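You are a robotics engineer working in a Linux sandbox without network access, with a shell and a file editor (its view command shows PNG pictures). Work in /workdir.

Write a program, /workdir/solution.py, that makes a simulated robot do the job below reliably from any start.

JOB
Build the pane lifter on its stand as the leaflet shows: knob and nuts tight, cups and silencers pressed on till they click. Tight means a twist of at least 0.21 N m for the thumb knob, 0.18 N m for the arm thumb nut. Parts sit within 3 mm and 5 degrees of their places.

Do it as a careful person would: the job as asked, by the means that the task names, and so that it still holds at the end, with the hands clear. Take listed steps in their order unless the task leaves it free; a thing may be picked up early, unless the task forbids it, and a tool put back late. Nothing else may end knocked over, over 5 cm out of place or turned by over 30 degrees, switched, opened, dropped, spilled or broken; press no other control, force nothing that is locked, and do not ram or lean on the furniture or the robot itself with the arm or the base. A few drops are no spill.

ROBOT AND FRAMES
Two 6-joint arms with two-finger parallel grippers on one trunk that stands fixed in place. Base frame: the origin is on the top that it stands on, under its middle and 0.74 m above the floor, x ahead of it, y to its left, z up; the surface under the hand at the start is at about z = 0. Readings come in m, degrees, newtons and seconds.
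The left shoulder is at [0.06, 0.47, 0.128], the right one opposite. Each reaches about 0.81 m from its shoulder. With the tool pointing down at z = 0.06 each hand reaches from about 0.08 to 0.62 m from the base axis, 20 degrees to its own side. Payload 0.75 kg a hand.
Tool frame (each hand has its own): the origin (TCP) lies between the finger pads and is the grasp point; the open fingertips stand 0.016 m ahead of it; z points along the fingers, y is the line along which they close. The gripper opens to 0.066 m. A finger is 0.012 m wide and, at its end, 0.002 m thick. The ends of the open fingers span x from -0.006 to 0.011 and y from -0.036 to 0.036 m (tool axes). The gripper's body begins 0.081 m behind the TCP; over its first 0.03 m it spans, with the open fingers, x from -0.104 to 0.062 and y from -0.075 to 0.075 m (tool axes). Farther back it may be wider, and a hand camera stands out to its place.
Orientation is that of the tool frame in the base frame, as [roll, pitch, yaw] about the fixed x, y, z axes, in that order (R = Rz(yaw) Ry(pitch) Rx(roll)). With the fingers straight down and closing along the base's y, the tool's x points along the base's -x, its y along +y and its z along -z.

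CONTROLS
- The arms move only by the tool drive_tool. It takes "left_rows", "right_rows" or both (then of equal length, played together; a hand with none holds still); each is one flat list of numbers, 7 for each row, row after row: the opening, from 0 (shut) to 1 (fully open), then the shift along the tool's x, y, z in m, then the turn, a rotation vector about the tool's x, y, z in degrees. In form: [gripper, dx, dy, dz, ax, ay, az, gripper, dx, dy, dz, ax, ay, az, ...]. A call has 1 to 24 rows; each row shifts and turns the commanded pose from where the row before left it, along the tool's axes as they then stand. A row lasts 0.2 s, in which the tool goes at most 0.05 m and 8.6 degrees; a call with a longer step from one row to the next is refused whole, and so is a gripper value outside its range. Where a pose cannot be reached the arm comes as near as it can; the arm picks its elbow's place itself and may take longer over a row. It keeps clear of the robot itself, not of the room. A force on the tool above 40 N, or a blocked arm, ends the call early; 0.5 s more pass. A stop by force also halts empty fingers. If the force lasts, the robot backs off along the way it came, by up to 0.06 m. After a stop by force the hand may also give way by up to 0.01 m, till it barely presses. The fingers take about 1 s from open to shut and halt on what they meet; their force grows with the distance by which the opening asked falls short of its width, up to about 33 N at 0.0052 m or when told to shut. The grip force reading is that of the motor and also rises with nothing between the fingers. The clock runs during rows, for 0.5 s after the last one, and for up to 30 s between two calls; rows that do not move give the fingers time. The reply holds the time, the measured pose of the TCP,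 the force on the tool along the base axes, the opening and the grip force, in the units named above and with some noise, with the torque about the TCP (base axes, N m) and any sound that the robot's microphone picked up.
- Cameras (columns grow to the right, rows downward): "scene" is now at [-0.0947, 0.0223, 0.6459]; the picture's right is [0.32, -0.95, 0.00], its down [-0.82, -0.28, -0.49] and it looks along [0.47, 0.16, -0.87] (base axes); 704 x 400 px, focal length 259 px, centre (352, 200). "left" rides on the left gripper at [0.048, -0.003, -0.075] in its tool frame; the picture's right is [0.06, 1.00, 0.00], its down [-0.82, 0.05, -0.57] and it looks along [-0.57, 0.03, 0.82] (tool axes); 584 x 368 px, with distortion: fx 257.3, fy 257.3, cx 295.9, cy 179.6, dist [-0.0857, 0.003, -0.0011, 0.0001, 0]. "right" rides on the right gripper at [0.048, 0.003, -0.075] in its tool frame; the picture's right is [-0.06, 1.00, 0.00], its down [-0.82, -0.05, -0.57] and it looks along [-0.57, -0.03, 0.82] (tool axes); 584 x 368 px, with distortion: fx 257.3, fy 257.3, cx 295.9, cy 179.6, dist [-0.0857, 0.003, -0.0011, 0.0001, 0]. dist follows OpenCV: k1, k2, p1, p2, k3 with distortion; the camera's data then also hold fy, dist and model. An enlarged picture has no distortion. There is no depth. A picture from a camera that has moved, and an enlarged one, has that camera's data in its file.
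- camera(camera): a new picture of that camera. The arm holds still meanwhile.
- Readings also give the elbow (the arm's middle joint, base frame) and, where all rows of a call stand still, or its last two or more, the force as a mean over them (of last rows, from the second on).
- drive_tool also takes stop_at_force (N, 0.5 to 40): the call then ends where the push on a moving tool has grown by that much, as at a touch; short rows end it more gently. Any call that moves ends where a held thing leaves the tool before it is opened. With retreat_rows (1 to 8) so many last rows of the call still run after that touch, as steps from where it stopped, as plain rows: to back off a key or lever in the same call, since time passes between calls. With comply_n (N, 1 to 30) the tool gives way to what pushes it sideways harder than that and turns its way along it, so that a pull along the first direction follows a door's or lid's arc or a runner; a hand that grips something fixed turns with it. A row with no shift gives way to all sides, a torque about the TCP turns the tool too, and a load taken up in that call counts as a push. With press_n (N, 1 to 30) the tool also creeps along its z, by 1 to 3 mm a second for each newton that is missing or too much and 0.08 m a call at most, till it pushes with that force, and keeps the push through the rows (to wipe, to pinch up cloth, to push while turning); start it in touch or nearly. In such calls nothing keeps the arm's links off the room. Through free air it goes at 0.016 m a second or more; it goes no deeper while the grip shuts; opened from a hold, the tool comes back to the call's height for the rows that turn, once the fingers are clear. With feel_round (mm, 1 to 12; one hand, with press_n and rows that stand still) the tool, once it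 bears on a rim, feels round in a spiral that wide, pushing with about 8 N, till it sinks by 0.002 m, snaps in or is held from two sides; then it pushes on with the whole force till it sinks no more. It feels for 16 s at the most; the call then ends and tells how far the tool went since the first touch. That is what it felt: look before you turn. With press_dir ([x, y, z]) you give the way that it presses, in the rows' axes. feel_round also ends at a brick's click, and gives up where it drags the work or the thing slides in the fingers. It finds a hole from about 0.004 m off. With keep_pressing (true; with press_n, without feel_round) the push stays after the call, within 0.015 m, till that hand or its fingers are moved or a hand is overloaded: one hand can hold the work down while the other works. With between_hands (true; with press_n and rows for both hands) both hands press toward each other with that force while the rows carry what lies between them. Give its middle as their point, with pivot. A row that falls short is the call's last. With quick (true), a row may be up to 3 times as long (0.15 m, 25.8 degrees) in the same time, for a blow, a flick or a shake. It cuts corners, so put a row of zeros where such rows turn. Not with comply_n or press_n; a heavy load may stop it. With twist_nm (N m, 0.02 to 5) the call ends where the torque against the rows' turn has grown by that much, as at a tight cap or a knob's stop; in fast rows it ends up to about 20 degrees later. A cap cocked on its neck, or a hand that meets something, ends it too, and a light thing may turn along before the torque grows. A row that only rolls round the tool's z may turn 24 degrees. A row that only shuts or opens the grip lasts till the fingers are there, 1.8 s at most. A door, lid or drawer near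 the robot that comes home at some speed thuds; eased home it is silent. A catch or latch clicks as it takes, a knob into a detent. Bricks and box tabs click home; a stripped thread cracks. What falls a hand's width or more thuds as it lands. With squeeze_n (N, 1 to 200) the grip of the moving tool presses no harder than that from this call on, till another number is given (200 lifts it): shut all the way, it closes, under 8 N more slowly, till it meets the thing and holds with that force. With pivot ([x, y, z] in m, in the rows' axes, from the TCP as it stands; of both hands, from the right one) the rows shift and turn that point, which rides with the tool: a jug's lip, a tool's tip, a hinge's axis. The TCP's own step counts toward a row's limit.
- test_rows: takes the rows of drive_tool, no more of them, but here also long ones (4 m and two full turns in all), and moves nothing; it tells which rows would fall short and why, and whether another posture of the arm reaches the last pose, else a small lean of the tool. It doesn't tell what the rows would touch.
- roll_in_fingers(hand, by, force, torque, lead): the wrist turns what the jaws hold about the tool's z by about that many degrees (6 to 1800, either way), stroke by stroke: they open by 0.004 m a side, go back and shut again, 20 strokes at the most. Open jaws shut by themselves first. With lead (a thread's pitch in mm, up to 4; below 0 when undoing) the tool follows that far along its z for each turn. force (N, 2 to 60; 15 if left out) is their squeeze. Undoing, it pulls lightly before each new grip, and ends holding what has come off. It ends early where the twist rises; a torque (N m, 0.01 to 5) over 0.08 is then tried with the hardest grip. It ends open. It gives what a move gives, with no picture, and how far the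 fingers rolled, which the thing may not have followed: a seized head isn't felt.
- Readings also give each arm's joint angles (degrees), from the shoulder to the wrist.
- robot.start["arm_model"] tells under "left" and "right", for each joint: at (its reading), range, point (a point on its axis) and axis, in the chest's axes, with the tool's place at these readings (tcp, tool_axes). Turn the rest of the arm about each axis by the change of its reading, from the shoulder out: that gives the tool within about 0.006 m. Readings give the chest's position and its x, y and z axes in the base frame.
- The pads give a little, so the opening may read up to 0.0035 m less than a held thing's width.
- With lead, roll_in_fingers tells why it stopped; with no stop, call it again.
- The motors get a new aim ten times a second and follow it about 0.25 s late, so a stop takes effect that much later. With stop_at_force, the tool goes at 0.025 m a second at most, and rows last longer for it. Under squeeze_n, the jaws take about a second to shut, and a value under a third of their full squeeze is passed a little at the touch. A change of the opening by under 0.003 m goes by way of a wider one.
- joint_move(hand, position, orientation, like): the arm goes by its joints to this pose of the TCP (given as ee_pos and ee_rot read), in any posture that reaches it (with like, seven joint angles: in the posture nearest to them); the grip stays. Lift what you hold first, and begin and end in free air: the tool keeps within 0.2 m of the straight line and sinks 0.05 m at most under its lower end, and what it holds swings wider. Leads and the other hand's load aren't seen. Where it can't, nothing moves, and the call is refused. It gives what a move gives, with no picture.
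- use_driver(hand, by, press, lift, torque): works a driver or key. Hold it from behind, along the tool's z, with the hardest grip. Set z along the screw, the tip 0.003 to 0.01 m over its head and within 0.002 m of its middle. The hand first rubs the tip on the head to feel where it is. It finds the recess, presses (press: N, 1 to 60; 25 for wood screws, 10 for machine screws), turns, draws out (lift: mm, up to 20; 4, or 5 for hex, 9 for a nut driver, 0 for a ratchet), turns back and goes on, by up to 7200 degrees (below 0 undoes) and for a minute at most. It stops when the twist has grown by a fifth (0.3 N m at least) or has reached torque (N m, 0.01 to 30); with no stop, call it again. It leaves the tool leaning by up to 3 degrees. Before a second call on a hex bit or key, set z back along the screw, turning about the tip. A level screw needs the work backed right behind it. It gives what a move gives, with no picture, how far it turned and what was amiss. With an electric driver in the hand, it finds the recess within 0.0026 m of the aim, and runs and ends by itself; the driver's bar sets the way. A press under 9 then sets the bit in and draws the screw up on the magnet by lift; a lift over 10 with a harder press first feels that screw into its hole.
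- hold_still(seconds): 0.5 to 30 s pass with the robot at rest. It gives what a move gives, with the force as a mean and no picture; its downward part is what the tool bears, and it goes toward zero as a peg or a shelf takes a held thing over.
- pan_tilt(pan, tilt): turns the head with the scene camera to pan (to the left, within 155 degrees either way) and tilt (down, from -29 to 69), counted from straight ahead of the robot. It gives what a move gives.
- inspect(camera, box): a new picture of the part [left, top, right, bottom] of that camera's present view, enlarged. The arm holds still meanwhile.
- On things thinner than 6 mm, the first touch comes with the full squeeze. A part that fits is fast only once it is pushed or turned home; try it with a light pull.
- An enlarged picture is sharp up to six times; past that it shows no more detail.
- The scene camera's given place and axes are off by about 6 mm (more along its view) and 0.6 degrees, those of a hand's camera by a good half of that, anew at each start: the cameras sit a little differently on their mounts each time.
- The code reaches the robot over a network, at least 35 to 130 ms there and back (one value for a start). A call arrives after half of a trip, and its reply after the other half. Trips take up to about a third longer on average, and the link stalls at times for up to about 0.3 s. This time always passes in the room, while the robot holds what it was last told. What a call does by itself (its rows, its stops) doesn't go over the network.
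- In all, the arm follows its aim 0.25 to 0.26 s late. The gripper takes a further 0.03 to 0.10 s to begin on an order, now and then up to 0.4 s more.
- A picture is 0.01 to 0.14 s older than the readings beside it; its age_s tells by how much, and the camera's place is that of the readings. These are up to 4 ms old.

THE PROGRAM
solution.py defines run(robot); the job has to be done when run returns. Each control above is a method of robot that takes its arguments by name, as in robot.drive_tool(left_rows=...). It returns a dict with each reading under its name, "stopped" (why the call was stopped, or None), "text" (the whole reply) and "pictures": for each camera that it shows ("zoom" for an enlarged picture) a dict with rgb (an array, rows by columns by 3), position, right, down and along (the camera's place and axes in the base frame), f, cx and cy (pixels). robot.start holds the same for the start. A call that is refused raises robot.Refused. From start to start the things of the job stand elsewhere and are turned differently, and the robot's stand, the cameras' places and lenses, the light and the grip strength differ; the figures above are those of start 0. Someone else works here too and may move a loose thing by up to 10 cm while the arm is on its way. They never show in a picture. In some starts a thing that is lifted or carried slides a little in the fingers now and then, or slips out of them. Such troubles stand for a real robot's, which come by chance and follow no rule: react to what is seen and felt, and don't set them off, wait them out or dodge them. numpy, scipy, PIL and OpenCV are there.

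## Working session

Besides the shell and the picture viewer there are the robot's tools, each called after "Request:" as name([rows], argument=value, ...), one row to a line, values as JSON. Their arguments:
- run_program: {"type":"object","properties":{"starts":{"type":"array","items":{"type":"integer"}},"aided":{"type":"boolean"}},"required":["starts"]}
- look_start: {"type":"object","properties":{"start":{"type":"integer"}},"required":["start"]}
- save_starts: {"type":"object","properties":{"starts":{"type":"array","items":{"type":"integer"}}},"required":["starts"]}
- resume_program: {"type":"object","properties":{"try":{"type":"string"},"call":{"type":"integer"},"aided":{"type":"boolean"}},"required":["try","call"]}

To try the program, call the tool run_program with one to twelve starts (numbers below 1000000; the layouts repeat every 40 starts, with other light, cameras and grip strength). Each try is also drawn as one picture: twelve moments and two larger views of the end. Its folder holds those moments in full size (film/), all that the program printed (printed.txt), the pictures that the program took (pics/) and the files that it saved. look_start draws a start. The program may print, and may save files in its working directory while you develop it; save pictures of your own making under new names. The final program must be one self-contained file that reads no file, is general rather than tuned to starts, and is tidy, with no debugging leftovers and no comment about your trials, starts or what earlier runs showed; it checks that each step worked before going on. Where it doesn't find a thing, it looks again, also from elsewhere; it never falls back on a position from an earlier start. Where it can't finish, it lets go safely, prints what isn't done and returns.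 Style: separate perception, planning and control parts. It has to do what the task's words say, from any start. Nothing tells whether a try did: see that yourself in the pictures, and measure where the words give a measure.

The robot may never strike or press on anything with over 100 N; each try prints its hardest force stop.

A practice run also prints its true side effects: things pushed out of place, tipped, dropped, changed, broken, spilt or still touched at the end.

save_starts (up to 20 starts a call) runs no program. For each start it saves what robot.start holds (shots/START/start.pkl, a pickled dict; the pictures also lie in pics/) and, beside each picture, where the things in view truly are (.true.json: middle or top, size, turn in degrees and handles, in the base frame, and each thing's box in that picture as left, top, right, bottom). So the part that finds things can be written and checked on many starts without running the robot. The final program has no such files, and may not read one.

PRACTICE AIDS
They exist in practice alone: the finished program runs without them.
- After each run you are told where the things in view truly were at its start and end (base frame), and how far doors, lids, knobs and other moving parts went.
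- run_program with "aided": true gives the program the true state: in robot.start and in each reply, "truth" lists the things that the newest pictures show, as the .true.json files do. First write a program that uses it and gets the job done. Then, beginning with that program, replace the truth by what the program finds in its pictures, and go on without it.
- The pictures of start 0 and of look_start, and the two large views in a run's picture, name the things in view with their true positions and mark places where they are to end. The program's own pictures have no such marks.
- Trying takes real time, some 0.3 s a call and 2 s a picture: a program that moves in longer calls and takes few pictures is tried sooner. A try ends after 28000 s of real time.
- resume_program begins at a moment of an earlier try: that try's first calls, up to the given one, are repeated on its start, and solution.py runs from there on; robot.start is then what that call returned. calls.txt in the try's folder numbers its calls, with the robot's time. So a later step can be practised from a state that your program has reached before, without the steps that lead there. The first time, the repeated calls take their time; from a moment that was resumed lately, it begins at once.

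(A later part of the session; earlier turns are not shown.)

```bash
cd /workdir; cat parts/d_world.py
```

```text
# ======================================================================================
# Perception: where everything is
# ======================================================================================

class Node:
    """A frame whose pose on its parent is known only roughly. The unknowns are shifts and turns along the parent's axes."""

    size = 6

    def __init__(self, parent, local):
        self.parent, self.local = parent, local

    def pose(self):
        return self.local if self.parent is None else self.parent.pose() @ self.local

    def twists(self):
        """How the frame moves, in the base frame, with each of its unknowns."""
        return adjoint(self.pose()) @ adjoint(frame(axes=self.local[:3, :3].T))

    def spread(self, covariance):
        """The covariance of the unknowns for one that is given in the frame's own axes."""
        axes = adjoint(frame(axes=self.local[:3, :3]))
        return axes @ covariance @ axes.T

    def correct(self, step):
        self.local = frame(self.local[:3, 3] + step[:3], turn(step[3:]) @ self.local[:3, :3])


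class Joints(Node):
    """An arm's joints: each truly stands off its reading by an offset, and gives way under the arm's weight."""

    size = 12

    def __init__(self, parent, linkage, readings):
        super().__init__(parent, None)
        self.linkage, self.errors = linkage, np.zeros(12)
        self.set(readings)

    def set(self, readings):
        self.readings, self.load = readings, self.linkage.weight(readings)
        self.correct(0)

    def spread(self, covariance):
        return covariance

    def hidden(self, load):
        return self.errors[:6] + self.errors[6:] * load

    def correct(self, step):
        self.errors += step
        self.local, self.points, self.axes = self.linkage.chain(self.readings + self.hidden(self.load))

    def twists(self):
        twists = adjoint(self.parent.pose()) @ np.r_[np.cross(self.points, self.axes).T, self.axes.T]
        return np.c_[twists, twists * self.load]


class Body(Node):
    """A thing. Its state is loose, held, mounted, fixed or robot."""

    def __init__(self, kind, parent, local, state, rest="upright"):
        super().__init__(parent, local)
        self.kind, self.state, self.rest = kind, state, rest
        self.score = self.detail = 0.0      # how well it was recognised, and in how many pixels to the metre

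    def middle(self):
        return apply(self.pose(), self.kind.middle)

    def grip_point(self):
        return apply(self.pose(), self.kind.grip_point)


class Estimate:
    """An extended Kalman filter over the unknowns of all nodes."""

    MODEL_ERROR = scatter(0.15, 0.15)

    def __init__(self):
        self.priors, self.spans, self.covariance = {}, {}, np.zeros((0, 0))

    def add(self, node, covariance):
        count = len(self.covariance)
        self.priors[node], self.spans[node] = covariance, slice(count, count + node.size)
        self.covariance = np.pad(self.covariance, (0, node.size))
        self.loosen(node, covariance)
        return node

    def remove(self, node):
        span, start = self.spans.pop(node), 0
        del self.priors[node]
        self.covariance = np.delete(np.delete(self.covariance, span, 0), span, 1)
        for other in self.spans:
            self.spans[other], start = slice(start, start + other.size), start + other.size

    def loosen(self, node, covariance, keep=1.0):
        span = self.spans[node]
        self.covariance[span] *= keep
        self.covariance[:, span] *= keep
        self.covariance[span, span] += node.spread(covariance)

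    def restart(self):
        """Keeps the present values, but with the first uncertainty."""
        for node, covariance in self.priors.items():
            self.loosen(node, covariance, keep=0.0)

    def expect(self, body, camera):
        """The body's pose as the camera should see it, its covariance, and its slopes by the unknowns."""
        slopes = np.zeros((6, len(self.covariance)))
        for node, sign in ((body, 1), (camera, -1)):
            while node is not None:
                slopes[:, self.spans[node]] += sign * node.twists()
                node = node.parent
        slopes = adjoint(inverse(body.pose())) @ slopes
        return inverse(camera.pose()) @ body.pose(), slopes @ self.covariance @ slopes.T + self.MODEL_ERROR, slopes

    def update(self, body, camera, match):
        expected, covariance, slopes = self.expect(body, camera)
        prior = np.linalg.inv(covariance)
        after = np.linalg.inv(prior + match.information)
        gain = self.covariance @ slopes.T @ prior
        step = gain @ after @ (match.pull + match.information @ difference(expected, match.pose))
        goal = expected @ nudge(slopes @ step)
        for _ in range(2):
            for node, span in self.spans.items():
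                node.correct(step[span])
            step = gain @ difference(inverse(camera.pose()) @ body.pose(), goal)
        self.covariance -= gain @ (covariance - after) @ gain.T
        self.covariance = (self.covariance + self.covariance.T) / 2


class Arm:
    """What is known of one arm. Joint angles are always those that the robot reads."""

    SWAY = scatter(0.35, 0.12)      # what the model of the joints leaves unexplained in any one posture

    def __init__(self, side, start, estimate):
        self.side, self.estimate = side, estimate
        self.linkage = Linkage(start["arm_model"][side], np.array(start["chest position"]))
        tool = self.read_pose(start)
        self.mount = inverse(tool) @ camera_pose(start["pictures"][side])
        self.width = start[side + "_gripper_width"]
        self.held = None
        self.pictured = self.linkage.inverse(tool)
        errors = np.diag(np.radians([1.2, 1.2, 1, 3.3, 2.2, 2.8, 0, 0.1, 0.1, 0.15, 0.3, 0]) ** 2)
        self.base = estimate.add(Node(None, np.eye(4)), scatter(4, 0.3, self.linkage.shoulder))
        self.joints = estimate.add(Joints(self.base, self.linkage, self.pictured), errors)
        self.sway = estimate.add(Node(self.joints, np.eye(4)), self.SWAY)
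        self.camera = estimate.add(Node(self.sway, self.mount), scatter(3, 0.4))
        self.fingers = estimate.add(Node(self.sway, np.eye(4)), scatter(0.8, 0.2))

    def read_pose(self, reply):
        axes = Rotation.from_euler("xyz", reply[self.side + "_ee_rot"], degrees=True).as_matrix()
        return frame(reply[self.side + "_ee_pos"], axes)

    def take(self, reply):
        joints = self.linkage.from_readings(reply[self.side + "_joint angles"])
        self.joints.set(self.linkage.refined(joints, self.read_pose(reply)))
        self.width = reply[self.side + "_gripper_width"]

    def aim(self, given_pose):
        """Makes ready for a picture of the hand's camera."""
        joints = self.linkage.inverse(given_pose @ inverse(self.mount))
        if joints is not None and np.abs(joints - self.joints.readings).max() < 90 * DEGREE:
            self.joints.set(joints)
        keep = 0.95 * math.exp(-np.linalg.norm(self.joints.readings - self.pictured) / 0.6)
        self.estimate.loosen(self.sway, (1 - keep ** 2) * self.SWAY, keep)
        self.sway.local = nudge(keep * difference(np.eye(4), self.sway.local))
        self.pictured = self.joints.readings

    @property
    def readings(self):
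        return self.joints.readings

    def finger_shape(self):
        return finger_shape(round(self.width, 4))

    def tool(self, joints=None):
        """Where the fingers truly are, now or at other joint angles."""
        if joints is None:
            return self.fingers.pose()
        true = joints + self.joints.hidden(self.linkage.weight(joints))
        return self.base.local @ self.linkage.forward(true) @ self.sway.local @ self.fingers.local

    def joints_for(self, tool):
        """The joint angles that put the fingers at a pose, or None."""
        true = self.linkage.inverse(inverse(self.base.local) @ tool @ inverse(self.sway.local @ self.fingers.local))
        return None if true is None else true - self.joints.hidden(self.linkage.weight(true))


class World:
    """The arms, the cameras and the things, as all pictures so far show them."""

    GOOD, VERY_GOOD = 0.5, 0.65      # the least share of a thing's edges that a picture has to show; more at first
    ON_TABLE = ((60, 60, 0.1), (0.1, 0.1, 15))

    def __init__(self, start):
        self.estimate = Estimate()
        self.arms = {side: Arm(side, start, self.estimate) for side in ("left", "right")}
        self.head = self.estimate.add(Node(None, np.eye(4)), scatter(0.5, 0.05))
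        self.scene = self.estimate.add(Node(self.head, np.eye(4)), scatter(np.array([6, 6, 10]), 0.7))
        self.bodies, self.history = [], []
        self.origin = self.add(Body(POLE, None, np.eye(4), "robot"), np.zeros((6, 6)))
        for arm in self.arms.values():
            self.add(Body(ARM_BASE, None, flat(*arm.linkage.shoulder[:2]), "robot"), np.zeros((6, 6)))
        self.anchor()

    def anchor(self):
        """Takes in that, however a hand is turned, its fingers lie within some millimetres of where they are read."""
        information = np.diag([1, 1, 1, 0, 0, 0]) / (7 * MM) ** 2
        for arm in self.arms.values():
            readings, side = arm.readings, np.sign(arm.linkage.shoulder[1])
            for x, y in ((0.2, 0.2), (0.45, 0.35), (0.3, 0.0)):
                pose = frame((x, y * side, 0.05), downward(0))
                arm.joints.set(arm.linkage.inverse(pose))
                self.estimate.update(arm.fingers, self.origin, Match(pose, information))
            arm.joints.set(readings)

    def add(self, body, covariance):
        self.bodies.append(body)
        return self.estimate.add(body, covariance)

    def forget(self, body):
        for child in [other for other in self.bodies if other.parent is body]:
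            self.forget(child)
        for arm in self.arms.values():
            arm.held = None if arm.held is body else arm.held
        self.bodies.remove(body)
        self.estimate.remove(body)

    def move(self, body, parent, local, state, covariance):
        """Puts a body on another parent; what was known of its place no longer counts."""
        body.parent, body.local, body.state = parent, local, state
        self.estimate.loosen(body, covariance, keep=0.0)
        for arm in self.arms.values():
            arm.held = body if parent is arm.fingers else None if arm.held is body else arm.held

    def unsettle(self, body):
        """Allows that a loose thing has been pushed a little, or lies askew."""
        self.estimate.loosen(body, scatter(4, 7, body.kind.middle))
        body.detail = 0.0

    def things(self, kind=None, state=None):
        return [body for body in self.bodies if kind in (None, body.kind) and state in (None, body.state)]

    def is_complete(self):
        return all(len(self.things(kind)) >= kind.count for kind in KINDS)

    def within_reach(self, point):
        spans = [np.linalg.norm(point[:2] - arm.linkage.shoulder[:2]) for arm in self.arms.values()]
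        return min(spans) < 0.74 and point[0] > -0.2

    def aim(self, given_pose, arm):
        """The camera node for a picture of an arm's camera, or of the scene camera."""
        if arm is not None:
            arm.aim(given_pose)
            return arm.camera
        self.head.local = given_pose
        self.estimate.loosen(self.head, self.estimate.priors[self.head], keep=0.0)
        return self.scene

    def screens(self, arm, without=()):
        """What may hide anything from the camera of an arm, or from the scene camera, as (shape, pose, margin)."""
        to_camera = inverse((arm.camera if arm else self.scene).pose())
        screens = [(arm.finger_shape(), to_camera @ arm.tool(), 0.8 * MM)] if arm else []
        return screens + [(body.kind.shape, to_camera @ body.pose(), 1.0 * MM if body.state == "held" else -0.4 * MM)
                          for body in self.bodies if body not in without]

    def observe(self, view, arm=None):
        """Corrects the estimate by a picture. Returns the match of each body that it shows."""
        camera = self.aim(view.given_pose, arm)
        found = {}
        if arm and arm.held is None and arm.width > 25 * MM:
            match = Matcher(view, arm.finger_shape()).fit(*self.estimate.expect(arm.fingers, camera)[:2])
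            if match and match.quality > 0.6:
                self.estimate.update(arm.fingers, camera, match)
                found[arm.fingers] = match
        if arm and self.history is not None:
            self.lock_on(view, arm)
        for body in self.in_sight(view, arm, camera):
            matcher = Matcher(view, body.kind.shape, self.screens(arm, [body]))
            expected, covariance, _ = self.estimate.expect(body, camera)
            match = matcher.fit(expected, covariance)
            if self.is_shown(matcher, body.kind, match):
                self.estimate.update(body, camera, match)
                found[body] = match
            elif body.state == "loose" and self.is_gone(matcher, body.kind, match, expected, covariance):
                self.forget(body)
        if self.history is not None:
            self.history.append((view.given_pose, arm, arm and arm.readings, found))
        return found

    def lock_on(self, view, arm):
        """Lays all things on a picture at once, for as long as the hand's camera is known only roughly."""
        bodies = self.in_sight(view, arm, arm.camera)
        if len(bodies) < 2:
            return
        group = Group([(body.kind.shape, inverse(bodies[0].pose()) @ body.pose()) for body in bodies])
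        matcher = Matcher(view, group, self.screens(arm, bodies))
        match = matcher.fit(*self.estimate.expect(bodies[0], arm.camera)[:2])
        if match and match.quality > 0.3:
            self.estimate.update(bodies[0], arm.camera, Match(match.pose, np.linalg.inv(scatter(3, 1))))

    def in_sight(self, view, arm, camera):
        """The bodies that are worth a fit, those that fill most of the picture first."""
        to_camera, sizes = inverse(camera.pose()), {}
        for body in self.bodies:
            points = apply(to_camera @ body.pose(), body.kind.core)
            size = body.kind.radius * view.focal / np.linalg.norm(points.mean(0)) * view.contains(points).mean()
            if body.state == "held":
                size = 1000 * (arm is not None and body is arm.held)
            if body.state != "robot" and body.kind is not LEAFLET and size > 7:
                sizes[body] = size
        return sorted(sizes, key=lambda body: -sizes[body])

    def is_shown(self, matcher, kind, match):
        if match is None or match.quality < (self.GOOD if self.history is None else self.VERY_GOOD):
            return False
        share = matcher.share(matcher.view.colours[kind.colour], match.pose, kind.core)
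        return share is None or share > (0.4 if match.quality < 0.7 else 0.1)

    def is_gone(self, matcher, kind, match, expected, covariance):
        """Whether the picture plainly shows bare table where a thing should be."""
        large = kind.radius * matcher.view.focal > 11 * np.linalg.norm(expected[:3, 3])
        known = np.trace(covariance[:2, :2]) < (kind.radius / 2) ** 2
        bare = (matcher.share(matcher.view.table, expected, kind.core) or 0) > 0.8
        return large and known and bare and match is not None and match.quality < 0.3

    def discover(self, view, arm=None, kinds=KINDS):
        """Adds the things that an observed picture newly shows, and names anew the small ones that it shows better."""
        camera = arm.camera if arm else self.scene

        def detail(point):
            return view.focal / np.linalg.norm(point - camera.pose()[:3, 3])

        doubtful = [body for body in self.things(state="loose")
                    if (body.kind.is_round or body.rest != "upright") and detail(body.middle()) > 1.25 * body.detail]
        finder = Finder(view, camera.pose(), self.screens(arm, doubtful))
        kinds = [kind for kind in kinds if kind.count or not self.things(kind)]
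        for sighting in filter(None, [finder.find_leaflet()] if kinds == [LEAFLET] else finder.find(kinds, self.within_reach)):
            kind, body = sighting.kind, None
            middle = apply(sighting.pose, kind.middle)
            for other in doubtful:
                if other in self.bodies and np.linalg.norm(other.middle() - middle) < 0.8 * max(kind.radius, other.kind.radius):
                    if (other.kind, other.rest) == (kind, sighting.rest):
                        body = other
                    else:
                        self.forget(other)
            if body is None:
                body = Body(kind, None, sighting.pose, "loose" if kind.count else "fixed", sighting.rest)
                self.add(body, table_scatter(kind.rests[body.rest], *self.ON_TABLE))
                self.estimate.update(body, camera, sighting.match)
                if self.history is not None:
                    self.history[-1][3][body] = sighting.match
            body.score, body.detail = sighting.score, detail(middle)

    def settle(self):
        """Goes through the first pictures again, now that the arms' large errors are known."""
        for _ in range(2):
            self.estimate.restart()
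            self.anchor()
            for given_pose, arm, readings, found in self.history:
                if arm:
                    arm.joints.set(readings)
                camera = self.aim(given_pose, arm)
                for body, match in found.items():
                    if body in self.estimate.spans:
                        self.estimate.update(body, camera, match)
        self.history = None
```

```bash
cd /workdir; cat parts/e_plan.py
```

```text
# ======================================================================================
# Planning
# ======================================================================================

@dataclass(eq=False)
class Place:
    """Where a part belongs. Heights are counted up from its seat."""

    name: str
    kind: Kind
    base: "Place"                    # what bears the pegs or the port that it goes on
    local: np.ndarray
    entries: tuple = ()              # the heights at which it meets them
    thread: float = 0.0              # the height at which its thread begins
    twist: float = 0.0               # N m that make it tight
    clicks: bool = False
    body: Body = None                # the part that has been put there
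    is_done: bool = False

    def seat(self):
        return self.base.pose() @ self.local

    def pose(self):
        return self.body.pose() if self.body else self.seat()

    def misfit(self, body):
        """How far a body lies beside the seat and above it, and by what angle it is turned from it."""
        pose = inverse(self.seat()) @ body.pose()
        angle = max(tilt(pose), 0 if self.kind.is_round else abs(wrap(heading(pose), math.pi)))
        return np.hypot(*pose[:2, 3]), pose[2, 3], angle

    def is_filled(self):
        aside, height, angle = self.misfit(self.body)
        return aside < 2.5 * MM and abs(height) < 2.2 * MM and angle < 4.5 * DEGREE


def leaflet_order():
    """The stand, and the places in the order of the leaflet's steps."""
    def place(name, kind, base, x, z, *entries, **traits):
        local = flat(x * MM, 0, z * MM, 0 if kind.is_round else math.pi / 2)
        return Place(name, kind, base, local, tuple(entry * MM for entry in entries), **traits)

    sides = {"left": 1, "right": -1}
    stand = Place("stand", STAND, None, np.eye(4))
    beam = place("main beam", BEAM, stand, 0, 50, 45.5, 17)
    ejector = place("ejector", EJECTOR, stand, 0, 62, 33.5, 5)
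    knob = place("thumb knob", KNOB, stand, 0, 84, 11.5, thread=8 * MM, twist=0.21)
    arms = [place(f"{side} cross arm", CROSS_ARM, beam, way * STUD, 12, 24, 4) for side, way in sides.items()]
    nuts = [place(f"{side} thumb nut", NUT, beam, way * STUD, 24, 11.4, thread=5.5 * MM, twist=0.18)
            for side, way in sides.items()]
    silencers = [place(f"{side} silencer", SILENCER, ejector, way * PORT, 12.8, 9.2, clicks=True)
                 for side, way in sides.items()]
    posts = [(f"{end} {side}", arm, way * POST) for side, arm in zip(sides, arms) for end, way in (("far", -1), ("near", 1))]
    sleeves = [place(f"{name} sleeve", SLEEVE, arm, x, 15.7, 34.3) for name, arm, x in posts]
    cups = [place(f"{name} cup", CUP, arm, x, 40, 10, clicks=True) for name, arm, x in posts]
    return stand, [beam, ejector, knob, *arms, *nuts, *silencers, *sleeves, *cups]


def in_fingers(kind, pose):
    """A part's pose in the tool frame once the fingers have centred and squared it."""
    axes = about_y(math.atan2(pose[0, 2], pose[2, 2]))
    return frame(apply(pose, kind.grip_point) * (1, 0, 1) - axes @ kind.grip_point, axes)


def cheapest(candidates, price):
    """Of candidates (least cost, choice), the (cost, choice) that is cheapest with its further price added."""
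    best = (math.inf, None)
    for least, choice in sorted(candidates, key=lambda candidate: candidate[0]):
        if least >= best[0] - 0.03:
            break
        cost = least + price(choice)
        if cost < best[0]:
            best = (cost, choice)
    return best


class Space:
    """Points on everything that stands in the way."""

    FAR, LINK_RADIUS = 30 * MM, 40 * MM
    SHY = 26 * MM                    # the robot keeps the gripper's body so far from itself

    def __init__(self, world, without=None, planned=()):
        things = [(body.kind, body.pose()) for body in world.bodies if body is not without and body.state != "held"]
        things += [(place.kind, place.seat()) for place in planned if place.body is None]
        self.points = np.vstack([apply(pose, kind.skin) for kind, pose in things])
        self.high = self.points[self.points[:, 2] > 70 * MM]
        self.robot = np.vstack([apply(body.pose(), body.kind.skin) for body in world.things(state="robot")])

    def around(self, shape, pose):
        return shape.distance(apply(inverse(pose), self.points), self.FAR)

    def clearance(self, arm, joints, tool, opening, load=None):
        """The room around the hand and the forearm, and around a load given as (kind, pose in the tool frame)."""
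        shoulder, _, elbow, wrist = arm.linkage.chain(joints)[1][:4]
        room = min(self.around(finger_shape(opening), tool), self.around(GRIPPER_BODY, tool),
                   apply(tool, GRIPPER_BODY.corners)[:, 2].min())
        room = min(room, GRIPPER_BODY.distance(apply(inverse(tool), self.robot), self.FAR + self.SHY) - self.SHY,
                   np.hypot(*(wrist - shoulder)[:2]) - 0.135)
        along = np.clip((self.high - wrist) @ (elbow - wrist) / arm.linkage.fore ** 2, 0, 0.8)
        gaps = np.linalg.norm(self.high - wrist - along[:, None] * (elbow - wrist), axis=1)
        room = min(room, gaps.min() - self.LINK_RADIUS)
        if load:
            shape, pose = load[0].shape, tool @ load[1]
            upper_arm = apply(inverse(pose), np.linspace(shoulder, elbow, 12))
            room = min(room, self.around(shape, pose), shape.distance(upper_arm, 0.1) - self.LINK_RADIUS)
        return room


@dataclass
class Grasp:
    arm: Arm
    body: Body
    local: np.ndarray                # the tool's pose in the body's frame
    way: np.ndarray                  # the direction from which the hand comes


@dataclass
class Delivery:
    """Where a held part goes: into its place, spun about its axis, or else onto the table."""

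    pose: np.ndarray
    place: Place = None
    spin: np.ndarray = None
    rest: str = "upright"
    offset: tuple = (0.0, 0.0)       # by so much it is aimed beside the place

    def goal(self, height):
        return shifted(self.place.seat() @ self.spin if self.place else self.pose, (*self.offset, height))


class Planner:
    """Chooses arms, grasps, places on the table and routes. Costs are in units of about one handover."""

    LEANS = np.radians([0, 15, -15, 30, -30, 45, -45])
    TURNS = np.radians(np.arange(0, 360, 15))
    GAP = 12 * MM                    # by so much the fingers open wider than a part
    HOVER = 45 * MM                  # the hand looks from so far above its goal
    STROKE = 158 * DEGREE            # screwing turns the last joint from minus this to this
    RANKS = {"upright": 0, "lying": 4, "edge": 4.5, "inverted": 8}      # what it costs to stand a part up from each rest

    def __init__(self, world, places):
        self.world, self.places = world, places
        self.takers = {}             # place: what mounting its part costs at best, and with which arm
        self.failures = {}           # body: the tool axes with which grasping it has failed

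    def opening(self, kind):
        return round(kind.span + self.GAP, 3)

    def joints(self, arm, tool, reserve=0.0):
        """The joint angles for a pose, or None unless they keep clear of the arm's limits."""
        joints = arm.joints_for(tool)
        if not arm.linkage.allows(joints, (3 + 3 * reserve) * DEGREE) or joints[4] < (12 + 8 * reserve) * DEGREE:
            return None
        return joints if joints[2] - arm.linkage.crank > (21 + 3 * reserve) * DEGREE else None

    def eased(self, arm, tool, most=12, reserve=0.0):
        """The pose, leaned about the fingertips by as few degrees as bring it within reach; else None."""
        tip = apply(tool, UP * FINGERTIP)
        axis = unit(np.cross(tip - arm.linkage.shoulder, UP))
        way = 1 if arm.linkage.stretch(tool) > 0.95 else -1 if tool[2, 2] > -0.9 else 0
        for lean in way * np.arange(0, most + 0.1, 0.5) if way else (0,):
            pose = turned(tool, turn(axis * lean * DEGREE), tip)
            if arm.linkage.stretch(pose) < 1.01 and self.joints(arm, pose, reserve) is not None:
                return pose
        return None

    def near(self, arm, tool):
        """The pose, eased where it has to be."""
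        pose = self.eased(arm, tool)
        return tool if pose is None else pose

    def carrying(self, arm, pose):
        """The tool's pose that puts the held part at a pose."""
        tool = self.near(arm, pose @ inverse(arm.held.local))
        return shifted(tool, (pose - tool @ arm.held.local)[:3, 3])

    def strain(self, arm, tool, care=1.0):
        """What a pose costs by its lean and, as far as care is needed, by the arm's stretch and the camera's slant."""
        lean = math.acos(max(min(-tool[2, 2], 1), -1)) / DEGREE
        slant = math.acos(max(min(-tool[2, :3] @ arm.mount[:3, 2], 1), -1)) / DEGREE
        stretch = arm.linkage.stretch(tool)
        if lean > 56 or stretch > 1.03:
            return math.inf
        return 0.3 * (lean / 30) ** 2 + care * (0.4 * (max(slant - 40, 0) / 25) ** 2 + (max(stretch - 0.93, 0) / 0.075) ** 2)

    def crowding(self, arm, space, tools, opening, load, reserve):
        """What it costs to pass through poses by how tight they are. The load counts from the second on."""
        room = math.inf
        for index, tool in enumerate(tools):
            if tool is None:
                return math.inf
            room = min(room, space.clearance(arm, arm.joints_for(tool), tool, opening, load if index else None))
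            if room < (1 + reserve) * MM:
                return math.inf
        return 1.2 * max(1 - room / (12 * MM), 0) ** 2

    def column(self, arm, tool, rises, reserve, way=UP, give=0):
        """Poses above one another. The lowest may be eased by `give` degrees, the higher ones by more."""
        return (self.eased(arm, shifted(tool, way * rise), give + rise / (6 * MM), reserve) for rise in rises)

    # Taking a part ---------------------------------------------------------------------

    def grasps(self, body):
        """All poses of the tool in which the fingers close level across the body."""
        kind, pose = body.kind, body.pose()
        if kind.is_round and abs(pose[2, 2]) > math.cos(25 * DEGREE):
            yaws = [yaw for yaw in self.TURNS if abs(about_z(yaw)[:, 1] @ pose[:3, 2]) < 0.1]
        else:
            along = pose[:3, 2 if kind.is_round else 0]
            yaws = math.atan2(along[1], along[0]) + np.array([0, math.pi])
        return [self.grip(kind, pose, yaw, lean) for yaw in yaws for lean in self.LEANS]

    def grip(self, kind, pose, yaw, lean):
        """The tool's pose at a part, with the fingertips clear of what the part lies on."""
        axes = downward(yaw, lean)
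        tool = frame(apply(pose, kind.grip_point) - axes @ (kind.pad * MM, 0, FINGERTIP - kind.bite * MM), axes)
        tips = apply(tool, [(-4 * MM, 0, FINGERTIP), (11 * MM, 0, FINGERTIP)])
        return shifted(tool, UP * max(apply(pose, kind.shape.corners)[:, 2].min() + 2.5 * MM - tips[:, 2].min(), 0))

    def take(self, body, onward, planned=()):
        """The cheapest (cost, Grasp) for a body, given what it costs to go on with it: onward(arm, pose in fingers)."""
        space, kind, candidates = Space(self.world, body, planned), body.kind, []
        for tool in self.grasps(body):
            local = inverse(body.pose()) @ tool
            held = in_fingers(kind, inverse(local))
            repeats = sum(np.trace(axes.T @ tool[:3, :3]) > 2.75 for axes in self.failures.get(body, []))
            for arm in self.world.arms.values():
                cost = self.strain(arm, tool) + 0.7 * repeats
                if cost < math.inf:
                    candidates.append((cost + onward(arm, held), Grasp(arm, body, local, UP)))
                    if tool[2, 2] > -0.9:
                        slanted = unit(UP / 4 - tool[:3, 2])
                        candidates.append((candidates[-1][0] + 0.5, Grasp(arm, body, local, slanted)))

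        return cheapest(candidates, lambda grasp: self.tightness(grasp, space, reserve=1))

    def tightness(self, grasp, space, reserve):
        """What a grasp costs by how little room the hand has on its way down and up."""
        kind, tool, held = grasp.body.kind, grasp.body.pose() @ grasp.local, inverse(grasp.local)
        if GRIPPER_BODY.distance(apply(held, kind.skin), Space.FAR) < 6 * MM:
            return math.inf
        tools = self.column(grasp.arm, tool, (0, 0.012, 0.028, self.HOVER, 0.07), reserve, grasp.way, 1 - reserve)
        return self.crowding(grasp.arm, space, tools, self.opening(kind), (kind, held), reserve)

    def is_clear(self, grasp):
        return self.tightness(grasp, Space(self.world, grasp.body), reserve=0) < math.inf

    def fetch(self, place, bodies, aside=False):
        """The best Grasp of one of the bodies for a place, or to set one aside; None if there is none."""
        known = {}

        def onward(arm, held):
            key = (arm, round(math.atan2(held[0, 2], held[2, 2]) / (5 * DEGREE)))
            if key not in known:
                known[key] = self.deliver(arm, place, held, aside, reserve=1)[0]
            return known[key]

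        def preference(cost, grasp):
            spans = [np.linalg.norm(grasp.body.grip_point() - arm.linkage.shoulder) for arm in self.world.arms.values()]
            return cost - 0.2 * max(spans) + 2 * max(1.25 - grasp.body.score, 0)

        options = [option for option in (self.take(body, onward) for body in bodies) if option[1]]
        return min(options, key=lambda option: preference(*option))[1] if options else None

    def is_in_the_way(self, body):
        """Whether the parts mounted before it would leave the hand too little room to take a body."""
        last = max(index for index, place in enumerate(self.places) if place.kind is body.kind)
        gaps = [cKDTree(apply(place.seat(), place.kind.skin)).query(apply(body.pose(), body.kind.skin))[0].min()
                for place in self.places[:last] if place.body is None]
        if not 8 * MM < min(gaps, default=1) < 0.13:
            return min(gaps, default=1) <= 8 * MM
        later = self.take(body, lambda arm, held: 0, self.places[:last])[0]
        return later > 0.7 and later > self.take(body, lambda arm, held: 0)[0] + 0.3

    # Bringing it somewhere -------------------------------------------------------------

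    def deliver(self, arm, place, held, aside=False, reserve=0):
        """The cheapest (cost, Delivery) for a part that the arm holds so."""
        if aside:
            return self.setting_down(arm, place, held, None, reserve)
        direct = self.mounting(arm, place, held, reserve)
        if direct[0] < 1:
            return direct
        further, taker = self.taker(place)
        cost, delivery = self.setting_down(arm, place, held, taker, reserve)
        return (cost + further, delivery) if cost + further + 0.3 * (1 - reserve) < direct[0] else direct

    def mounting(self, arm, place, held, reserve):
        space, seat, candidates = Space(self.world), place.seat(), []
        if place.twist and -held[2, 2] < math.cos(10 * DEGREE):
            return math.inf, None
        out = seat[:3, 3] - arm.linkage.shoulder
        for angle in self.TURNS if place.kind.is_round else (0, math.pi):
            spin = flat(0, 0, 0, angle)
            tool = seat @ spin @ inverse(held)
            cost = self.strain(arm, shifted(tool, UP * place.entries[0]), care=2)
            if place.twist:          # the first stroke should be a whole one
                roll = wrap(math.atan2(out[1], out[0]) + math.pi - heading(tool))
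                cost += max(abs(roll + self.STROKE) - 10 * DEGREE, 0) / (60 * DEGREE)
            else:                    # the camera should see what bears the part
                cost += 0.08 * (1 - tool[:2, 0] @ unit(place.base.pose()[:2, 3] - seat[:2, 3]))
            candidates.append((cost, Delivery(seat @ spin, place, spin)))

        def price(delivery):
            rises = (0, place.entries[0] / 2, place.entries[0], place.entries[0] + 0.03)
            tools = list(self.column(arm, delivery.pose @ inverse(held), rises, reserve, give=5 - reserve))
            if any(tool is None for tool in tools):
                return math.inf
            bent = np.linalg.norm(difference(delivery.pose @ inverse(held), tools[2])[3:]) / DEGREE
            if bent > (6 if place.twist else 1.6) - reserve:
                return math.inf
            return 0.1 * bent + self.crowding(arm, space, tools, self.opening(place.kind), None, reserve) / 3

        return cheapest(candidates, price)

    def screwing(self, arm, place, yaw):
        """The tool's pose at a part that is on its thread."""
        return self.near(arm, self.grip(place.kind, shifted(place.seat(), UP * place.thread / 3), yaw, 0))

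    def taker(self, place):
        """What it costs at best to mount a part, and the arm that can do so."""
        if place not in self.takers:
            holds = [in_fingers(place.kind, inverse(self.grip(place.kind, np.eye(4), 0, lean))) for lean in self.LEANS[:5]]
            self.takers[place] = min(((min(self.mounting(arm, place, held, 1)[0] for held in holds), arm)
                                      for arm in self.world.arms.values()), key=lambda option: option[0])
        return self.takers[place]

    def free_spots(self, arm, kind, taker, space):
        """Spots on the table with their costs and distances from the arm's shoulder, the cheapest first."""
        spots = np.mgrid[0.08:0.52:0.02, -0.4:0.41:0.02].reshape(2, -1).T
        room = cKDTree(space.points[:, :2]).query(spots)[0] - kind.span / 2
        own, other = (np.linalg.norm(spots - one.linkage.shoulder[:2], axis=1) for one in (arm, taker or arm))
        costs = np.maximum(1 - room / 0.06, 0) ** 2 + 0.3 * own + 10 * np.maximum(other - 0.52, 0)
        costs += 10 * np.maximum(0.28 - np.minimum(own, other), 0)
        return [(spots[index], costs[index], own[index]) for index in np.argsort(costs)
                if room[index] > 0.02 and other[index] < 0.66]

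    def setting_down(self, arm, place, held, taker, reserve):
        """The cheapest way onto the table, as upright as can be: for an arm that takes it again, or else aside."""
        kind, space = place.kind, Space(self.world, planned=() if taker else self.places)
        spots, candidates = self.free_spots(arm, kind, taker, space), []
        for rest, resting in kind.rests.items():
            for lying in [resting] + [resting @ flat(0, 0, 0, math.pi)] * (rest != "upright"):
                tool = lying @ inverse(held)
                if tool[2, 2] > -math.cos(56 * DEGREE) or abs(tool[2, 1]) > 0.2:
                    continue
                reach = 0.57 + arm.linkage.hand * np.hypot(*tool[:2, 2])
                for spot, cost, _ in [entry for entry in spots if entry[2] < reach][:30]:
                    for yaw in self.TURNS[::2]:
                        pose = flat(*spot, 0, yaw) @ lying
                        strain = self.strain(arm, pose @ inverse(held), care=0.2)
                        candidates.append((1 + self.RANKS[rest] + cost + strain, Delivery(pose, rest=rest)))

        def price(delivery):
            tools = self.column(arm, delivery.pose @ inverse(held), (0, 0, 0.02, self.HOVER), reserve)
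            return self.crowding(arm, space, tools, self.opening(kind), (kind, held), reserve)

        return cheapest(candidates, price)

    # Moving through free air -----------------------------------------------------------

    def at_radius(self, arm, tool, least, most):
        """The pose shifted toward or away from the arm's shoulder till it lies within these distances of it."""
        out = (tool[:3, 3] - arm.linkage.shoulder) * (1, 1, 0)
        return shifted(tool, unit(out) * np.clip(np.linalg.norm(out), least, most) - out)

    def within_reach(self, arm, tool):
        """The joint angles for a pose, or for the nearest that the arm reaches on the way to an easy one."""
        nearer = self.at_radius(arm, tool, 0.36, 0.36)
        upright = frame(nearer[:3, 3], turn(np.cross(tool[:3, 2], -UP)) @ tool[:3, :3])
        for easy in (nearer, upright):
            step = difference(tool, easy)
            for share in np.linspace(0, 1, int(np.linalg.norm(step * (1, 1, 1, 0.2, 0.2, 0.2)) / 0.005) + 1):
                pose = self.eased(arm, tool @ nudge(step * share))
                if pose is not None:
                    return arm.joints_for(pose)
        return None

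    def line(self, arm, start, end):
        """Joint angles along the straight line between two poses."""
        step = difference(start, end)
        count = math.ceil(max(np.linalg.norm(step[:3]) / 0.02, np.linalg.norm(step[3:]) / (7 * DEGREE), 1e-6))
        return [self.within_reach(arm, start @ nudge(step * (index + 1) / count)) for index in range(count)]

    def route(self, arm, goal):
        """The legs of the lowest clear route to a pose: up, across and down. None if there is none."""
        space, start = Space(self.world), arm.tool()
        load = arm.held and (arm.held.kind, arm.held.local)
        lowest = max(start[2, 3], goal[2, 3]) if np.linalg.norm(start[:3, 3] - goal[:3, 3]) < 0.15 else 0.08
        heights = [lowest] + [height for height in (0.12, 0.16, 0.19, 0.22, 0.26, 0.31) if height > lowest]
        best = (3 * MM, None)
        for height in heights:
            for radii in ((0, 1), (0.3, 0.46), (0.34, 0.36)):
                tops = [shifted(pose, UP * max(height - pose[2, 3], 0)) for pose in (start, goal)]
                across = self.crossing(arm, tops, radii, height)
                if across is None:
                    continue
                room = math.inf
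                for joints in across[::-1]:
                    room = min(room, space.clearance(arm, joints, arm.tool(joints), round(arm.width, 3), load))
                    if room <= best[0]:
                        break
                legs = [self.line(arm, start, tops[0]), across, self.line(arm, tops[1], goal)]
                if room > best[0] and all(joints is not None for leg in legs for joints in leg):
                    best = (room, [leg for leg in legs if len(leg) > 1 or leg is legs[2]])
                if best[0] > 18 * MM:
                    return best[1]
        return best[1]

    def crossing(self, arm, ends, radii, height):
        """Joint angles from one pose to the other, by the joints, no lower than a height and between two radii."""
        stations = [ends[0], *(self.at_radius(arm, end, *radii) for end in ends), ends[1]]
        stations = [self.within_reach(arm, station) for station in stations]
        if any(station is None for station in stations):
            return None
        path = stations[:1]
        for start, end in zip(stations, stations[1:]):
            change = difference(arm.tool(start), arm.tool(end))
            count = math.ceil(max(np.linalg.norm(change[:3]) / 0.033, np.abs(end - start).max() / (7 * DEGREE)))
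            for share in (np.arange(count) + 1) / max(count, 1):
                tool = arm.tool(start + share * (end - start))
                path.append(self.within_reach(arm, shifted(tool, UP * max(height - tool[2, 3], 0))))
        return None if any(joints is None for joints in path) else path

    def parking(self, arm):
        return frame(arm.linkage.shoulder * (1, 1, 0) + (0.26, 0, 0.3), downward(0))

    def viewpoint(self, arm, point, roll, distance=0.23):
        """A pose with a clear view of a point, the hand rolled by an angle from its usual stance, or None."""
        out = point - arm.linkage.shoulder
        space = Space(self.world)
        for lean in np.radians([0, 20] if np.hypot(*out[:2]) < 0.45 else [20, 0]):
            axes = downward(math.atan2(out[1], out[0]), lean) @ about_z(roll)
            joints = self.within_reach(arm, frame(point - axes @ (arm.mount[:3, 3] + (-distance / 3, 0, distance)), axes))
            if joints is not None and space.clearance(arm, joints, arm.tool(joints), FULL_OPENING) > 25 * MM:
                return arm.tool(joints)
        return None
```

```bash
cd /workdir; cat parts/f_control.py
```

```text
# ======================================================================================
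# Control
# ======================================================================================

class Setback(Exception):
    """A step did not go as planned and has to be tried anew."""


class Link:
    """The way to the robot. Every reply brings what is known of the arms up to date."""

    def __init__(self, robot, world):
        self.robot, self.world = robot, world
        self.sounds = []

    def call(self, control, **arguments):
        try:
            reply = getattr(self.robot, control)(**arguments)
        except self.robot.Refused as refusal:
            raise Setback(f"{control} was refused: {refusal}") from refusal
        if reply.get("heard"):
            self.sounds.append(str(reply["heard"]))
        return reply

    def has_clicked(self):
        return any("snap" in sound or "click" in sound for sound in self.sounds)

    def move(self, control, **arguments):
        reply = self.call(control, **arguments)
        for arm in self.world.arms.values():
            arm.take(reply)
        return reply

    def picture(self, camera, box=None):
        if box is None:
            return View(self.call("camera", camera=camera)["pictures"][camera])
        return View(self.call("inspect", camera=camera, box=[int(edge) for edge in box])["pictures"]["zoom"])


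class Hand:
    """Moves one arm. Its joints sag and stick, so each is aimed past its goal by what it will stay behind."""

    SAG = np.radians([0, -0.162, -0.137, 0, -0.3, 0])              # per N m of weight
    PLAY = np.radians([0.15, 0.15, 0.22, 0.1, 0.13, 0.17])
    PLAY_PER_LOAD = np.radians([0, 0.095, 0.055, 0, 0.05, 0])
    ROLL_STIFFNESS = 0.15 / DEGREE                                 # N m per radian that the roll joint stays behind
    STRIDE, SWING, SPIN = 40 * MM, 8 * DEGREE, 23 * DEGREE         # the most that one row shifts, turns and rolls

    def __init__(self, link, arm):
        self.link, self.arm, self.linkage = link, arm, arm.linkage
        self.aim = arm.readings.copy()
        self.aim_is_known = False
        self.opening = min(arm.width, FULL_OPENING)

    def lead(self, joints, ways):
        """The aim that brings the joints there, each coming the given way (from -1 to 1; 0 leaves it at ease)."""
        load = self.linkage.weight(joints) + self.linkage.pushing(joints, self.arm.held.kind.weight if self.arm.held else 0)
        return joints + self.SAG * load + ways * (self.PLAY + self.PLAY_PER_LOAD * np.abs(load))

    def checked(self, reply):
        if reply["stopped"]:
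            self.aim, self.aim_is_known = self.arm.readings.copy(), False
            raise Setback(f"the {self.arm.side} arm was stopped: {reply['stopped']}")

    def set_aim(self, aim):
        pose = self.linkage.forward(aim)
        reply = self.link.move("joint_move", hand=self.arm.side, position=pose[:3, 3].tolist(),
                               orientation=Rotation.from_matrix(pose[:3, :3]).as_euler("xyz", degrees=True).tolist(),
                               like=self.linkage.to_readings(aim))
        self.aim, self.aim_is_known = aim, True
        self.checked(reply)

    def relax(self):
        """Aims at where the arm stands, so that it presses on nothing."""
        self.set_aim(self.lead(self.arm.readings, 0))

    def drive(self, steps, **options):
        rows = [[self.opening / FULL_OPENING, *step[:3], *np.degrees(step[3:])] for step in steps]
        for first in range(0, len(rows), 24):
            numbers = np.ravel(rows[first:first + 24]).tolist()
            self.checked(self.link.move("drive_tool", **{self.arm.side + "_rows": numbers}, **options))

    def set_opening(self, opening):
        self.opening = min(opening, FULL_OPENING)
        self.drive([np.zeros(6)])

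    def follow(self, route):
        """Goes along a route of joint angles, a list of legs, and halts briefly between the legs."""
        if not self.aim_is_known:
            self.relax()
        steps, joints, pose = [], self.arm.readings, self.linkage.forward(self.aim)
        aim, ways = self.aim, np.zeros(6)
        for leg in route:
            for goal in leg:
                ways = np.clip(ways + (goal - joints) / (0.3 * DEGREE), -1, 1)
                joints, aim = goal, self.lead(goal, ways)
                end = self.linkage.forward(aim)
                step = difference(pose, end)
                count = math.ceil(max(np.linalg.norm(step[:3]) / self.STRIDE, np.linalg.norm(step[3:]) / self.SWING))
                for left in range(count, 0, -1):
                    steps.append(difference(pose, end) / left)
                    pose = pose @ nudge(steps[-1])
            steps.append(np.zeros(6))
        self.drive(steps[:-1])
        self.aim = aim
        if np.abs(self.arm.readings - joints).max() > 5 * DEGREE:
            self.aim, self.aim_is_known = self.arm.readings.copy(), False
            raise Setback(f"the {self.arm.side} arm fell short of its route")

    def step(self, tool, push=0.0):
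        """One short move toward a pose of the fingers, pushing down with so many newtons. Returns what is left."""
        goal = self.arm.joints_for(tool)
        if not self.linkage.allows(goal):
            raise Setback(f"the {self.arm.side} arm cannot reach its goal")
        change, at_ease = goal - self.arm.readings, self.lead(goal, 0)
        resting = np.clip((self.aim + change - at_ease) / (self.lead(goal, 1) - at_ease), -0.6, 0.6)
        aim = self.lead(goal, np.where(np.abs(change) > 0.03 * DEGREE, np.sign(change), resting))
        self.set_aim(aim - self.SAG * self.linkage.pushing(goal, push))
        return tool[:3, 3] - self.arm.tool()[:3, 3]

    def reach(self, tool, aside=0.5 * MM, height=1.2 * MM, tries=4):
        """Brings the fingers to a pose nearby."""
        for _ in range(tries):
            left = self.step(tool)
            if np.hypot(*left[:2]) < aside and abs(left[2]) < height:
                break

    def rub(self, radius):
        """Swings the hand about the wrist, so that the fingertips go round a spiral and come back to its middle."""
        wrist = frame(-UP * self.linkage.hand)
        poses = [np.eye(4)]
        for index, size in enumerate(np.r_[np.linspace(0.3, 1, 21), 0.6, 0.3, 0]):
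            swing = size * radius / self.linkage.hand * about_z(index * 50 * DEGREE)[:, 0]
            poses.append(wrist @ frame(axes=turn(swing + UP * size * math.sin(index / 1.7) * DEGREE)) @ inverse(wrist))
        self.drive([difference(start, end) for start, end in zip(poses, poses[1:])])

    def roll(self, angle, twist=None):
        """Turns the last joint alone to an angle. Returns False where a twist (N m) ended that early."""
        if not self.aim_is_known:
            self.relax()
        change = angle - self.aim[5]
        count = max(math.ceil(abs(change) / self.SPIN), 1)
        try:
            self.drive([np.r_[np.zeros(5), change / count]] * count, **({"twist_nm": twist} if twist else {}))
        except Setback as setback:
            if twist and "torque" in str(setback):
                return False
            raise
        self.aim = np.r_[self.aim[:5], angle]
        return True

    def twist(self):
        """The torque with which the last joint turns what the fingers hold."""
        return (self.aim[5] - self.arm.readings[5] - self.PLAY[5]) * self.ROLL_STIFFNESS
```

```bash
cd /workdir; sed -n 1,260p parts/g_job.py
```

```text
# ======================================================================================
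# The job
# ======================================================================================

class Unfinished(Exception):
    """The job cannot be brought to its end."""


class Scout:
    """Moves the arms through free air and takes the pictures that the world model needs."""

    TABLE = np.array([(0, 0.45, 0), (0, -0.45, 0), (0.3, 0.68, 0), (0.3, -0.68, 0), (0.72, 0.6, 0), (0.72, -0.6, 0)])

    def __init__(self, robot, world, planner):
        self.world, self.planner, self.link = world, planner, Link(robot, world)
        self.hands = {arm: Hand(self.link, arm) for arm in world.arms.values()}
        self.parked = set()

    def travel(self, arm, goal):
        route = self.planner.route(arm, goal)
        if route is None:
            raise Setback(f"the {arm.side} arm has no clear route")
        self.parked.discard(arm)
        self.hands[arm].follow(route)

    def park(self, but=None):
        for arm in self.hands:
            if arm is not but and arm not in self.parked:
                self.travel(arm, self.planner.parking(arm))
                self.parked.add(arm)

    def go(self, arm, goal):
        """Takes one arm to a pose, with the other out of its way."""
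        self.park(but=arm)
        self.travel(arm, goal)

    def look(self, arm, around=False):
        """Takes a picture with the hand's camera and returns the known things in it; `around` also seeks new ones."""
        view = self.link.picture(arm.side)
        found = self.world.observe(view, arm)
        if around:
            self.world.discover(view, arm)
        return found

    def visit(self, arm, point, roll=0.0, distance=0.23):
        """Looks at a point from above, if the arm can get there."""
        goal = self.planner.viewpoint(arm, point, roll * DEGREE, distance)
        if goal is None:
            return {}
        try:
            self.hands[arm].opening = FULL_OPENING
            self.go(arm, goal)
        except Setback as setback:
            print(f"No view from there: {setback}")
            return {}
        return self.look(arm, around=True)

    def nearest_arm(self, point):
        return min(self.hands, key=lambda arm: np.linalg.norm(point - arm.linkage.shoulder))

    def scan(self, pan=0, tilt=58):
        """Looks over the table with the scene camera, at the whole and then at enlarged tiles."""
        self.park()
        self.link.move("pan_tilt", pan=pan, tilt=tilt)
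        whole = self.link.picture("scene")
        self.world.observe(whole)
        for kinds in ([LEAFLET], [STAND], [BEAM, EJECTOR, CROSS_ARM]):
            self.world.discover(whole, kinds=kinds)
        corners = whole.project(apply(inverse(whole.given_pose), self.TABLE))
        size, low, high = whole.size / 3, np.maximum(corners.min(0), 0), np.minimum(corners.max(0), whole.size)
        columns, rows = np.ceil((high - low - size) / (size - 0.13 * whole.focal)).astype(int) + 1
        for top in np.linspace(low[1], high[1] - size[1], rows):
            for left in np.linspace(low[0], high[0] - size[0], columns):
                tile = self.link.picture("scene", (left, top, left + size[0], top + size[1]))
                self.world.observe(tile)
                self.world.discover(tile)

    def calibrate(self, stand):
        """Learns each arm's errors from views of the stand and the table in several postures."""
        for arm in sorted(self.hands, key=lambda arm: arm.linkage.shoulder[1]):
            side = np.sign(arm.linkage.shoulder[1])
            for roll in (0, 90 * side, -90 * side):
                self.visit(arm, stand.middle(), roll)
            self.visit(arm, np.array([0.2, 0.24 * side, 0]), -150 * side)
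            self.visit(arm, np.array([0.4, 0.36 * side, 0]))
        self.world.settle()

    def search(self, is_found):
        """Looks in ever more ways until the test holds."""
        stands = [stand.pose() for stand in self.world.things(STAND)]
        points = [apply(pose, (x, y, 0)) for pose in stands for x in (0.09, -0.09) for y in (0.09, -0.09)]
        points += [np.array([x, y, 0]) for y in (-0.5, -0.25, 0, 0.25, 0.5) for x in (0.15, 0.35, 0.55)]
        looks = [partial(self.scan, 0, 58), partial(self.scan, 30, 50), partial(self.scan, -30, 50)]
        looks += [partial(self.visit, self.nearest_arm(point), point, roll) for roll in (0, 160) for point in points]
        for look in looks:
            if is_found():
                return True
            look()
        return is_found()


class Job:
    """Fills the places in the leaflet's order, and tries each step anew after a setback."""

    ACTIONS = 16                     # the most picks, deliveries and repairs for one place
    OFFSETS = np.array([(0, 0), (0, 0), (9, 0), (-4.5, 8), (-4.5, -8), (-14, 0), (7, 12), (7, -12)]) * 0.1 * MM
    GRIPPED = (np.array([0.8, 0.3, 0.8]), np.array([0.8, 3, 0.4]))      # how far things may move, in mm and degrees
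    CARRIED = (np.array([1.5, 0.1, 1.5]), np.array([0.3, 3, 0.1]))
    NUDGED = (np.array([0.3, 0.3, 0.1]), np.array([0.15, 0.15, 0.3]))
    SEATED = (np.array([1, 1, 1.2]), np.array([1, 1, 1.5]))

    def __init__(self, robot):
        self.world = World(robot.start)
        self.stand, self.places = leaflet_order()
        self.planner = Planner(self.world, self.places)
        self.scout = Scout(robot, self.world, self.planner)
        self.hands, self.link = self.scout.hands, self.scout.link
        self.deliveries = 0          # how often the held part has been brought somewhere in vain

    def work(self):
        if not self.scout.search(lambda: self.world.things(STAND)):
            raise Unfinished("the stand was not found")
        self.stand.body = self.world.things(STAND)[0]
        self.scout.calibrate(self.stand.body)
        self.scout.search(self.world.is_complete)
        self.clear_site()
        for place in self.places:
            self.fill(place)

    def finish(self):
        """Sets down whatever is held, takes the hands away and tells what is not done."""
        for arm in self.hands:
            for _ in range(3):
                if arm.held:
                    self.attempt(self.bring, arm, True)
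        for _ in range(3):
            self.attempt(self.scout.park)
        missing = [place.name for place in self.places if not place.is_done]
        print("Not done: " + ", ".join(missing) if missing else "The pane lifter is built.")

    def first_place(self, kind):
        return min((place for place in self.places if place.kind is kind), key=lambda place: place.is_done)

    def holder(self):
        return next((arm for arm in self.hands if arm.held), None)

    def clear_site(self):
        """Sets aside the parts that the growing lifter would cover."""
        for body in self.world.things(state="loose"):
            for _ in range(3):
                if self.holder() is None and body in self.world.bodies and self.planner.is_in_the_way(body):
                    self.attempt(self.fetch, self.first_place(body.kind), [body], True)
                if self.holder():
                    self.attempt(self.bring, self.holder(), True)

    def fill(self, place):
        for _ in range(self.ACTIONS):
            arm = self.holder()
            if arm is not None:
                self.attempt(self.bring, arm, arm.held.kind is not place.kind or self.deliveries >= 2)
            elif place.body:
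                self.attempt(self.mend, place)
            elif self.scout.search(lambda: self.world.things(place.kind, "loose")):
                self.attempt(self.fetch, place, self.world.things(place.kind, "loose"))
            else:
                raise Unfinished(f"no part was found for the {place.name}")
            if place.is_done:
                return
        raise Unfinished(f"the {place.name} would not go on")

    # Setbacks --------------------------------------------------------------------------

    def attempt(self, action, *arguments):
        known = len(self.world.bodies)
        try:
            action(*arguments)
        except Setback as setback:
            print(f"Setback: {setback}")
            try:
                for arm in self.hands:
                    if arm not in self.scout.parked:
                        self.back_off(arm)
                if len(self.world.bodies) < known:
                    self.scout.scan()
            except Setback as further:
                print(f"Setback while backing off: {further}")

    def back_off(self, arm):
        """Notes what a hand has lost, opens it if it is empty and lifts it clear."""
        hand = self.hands[arm]
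        hand.relax()
        if arm.held and not self.still_holds(arm):
            self.world.forget(arm.held)
        if arm.held is None and hand.opening == 0:
            hand.set_opening(arm.width + self.planner.GAP)
        self.rise(arm, max(0.11 - arm.tool()[2, 3], 0.045))
        self.scout.look(arm, around=True)

    def mend(self, place):
        """Looks anew at a part that was left unfinished at its place; screws it on, accepts it or takes it off."""
        body, arm = place.body, self.planner.taker(place)[1]
        for spread, roll in ((1, 0), (2, 90), (4, -90)):
            self.world.move(body, place.base.body, place.local, "mounted", spread ** 2 * scatter(*self.SEATED))
            self.world.estimate.loosen(body, scatter(UP * place.thread / MM, 0))
            if body in self.scout.visit(arm, body.middle(), roll, 0.17):
                break
        else:
            place.body = None
            self.world.forget(body)
            raise Setback(f"the {place.name} is not at its place")
        aside, height, _ = place.misfit(body)
        if place.twist and aside < 3 * MM and height < place.thread + 2 * MM:
            self.resume_screwing(arm, place)
        elif place.is_filled() and not place.clicks:
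            place.is_done = True
        else:
            place.body = None
            self.world.move(body, None, body.pose(), "loose", scatter(1, 1))
            self.fetch(place, [body])

    # Small moves -----------------------------------------------------------------------

    def rise(self, arm, height, way=UP):
        line = self.planner.line(arm, arm.tool(), shifted(arm.tool(), way * height))
        if any(joints is None for joints in line):
            raise Setback(f"the {arm.side} arm cannot rise")
        self.hands[arm].follow([line])

    def aim(self, arm, delivery, height):
        return self.planner.carrying(arm, delivery.goal(height))

    def lower(self, arm, delivery, start, end, gently):
        """Lowers the held part from one height to another or till it rests, in short steps down to `gently`."""
        hand, goal, lag = self.hands[arm], start, 0.0
        while goal > end and lag < 2.5 * MM:
            goal = max(goal - (2 * MM if goal > gently or goal < end + 5 * MM else 4 * MM), end)
            lag = -hand.step(self.aim(arm, delivery, goal))[2]
            if lag > 2.5 * MM and goal > end:
                lag = -hand.step(self.aim(arm, delivery, goal), push=3)[2]

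    def let_go(self, arm, kind):
        self.hands[arm].relax()
        self.hands[arm].set_opening(self.planner.opening(kind))

    def still_holds(self, arm):
        return arm.width > arm.held.kind.width * 0.6

    def check_load(self, arm):
        """Measures how the held part lies in the fingers, where it may have slid. False if it cannot be made out."""
        body = arm.held
        for spread in (1, 3):
            if not self.still_holds(arm):
                raise Setback(f"the {body.kind.name} has slipped out of the fingers")
            self.world.estimate.loosen(body, spread ** 2 * scatter(*self.CARRIED, body.kind.grip_point))
            if body in self.scout.look(arm):
                return True
        return False

    # Taking a part ---------------------------------------------------------------------
```

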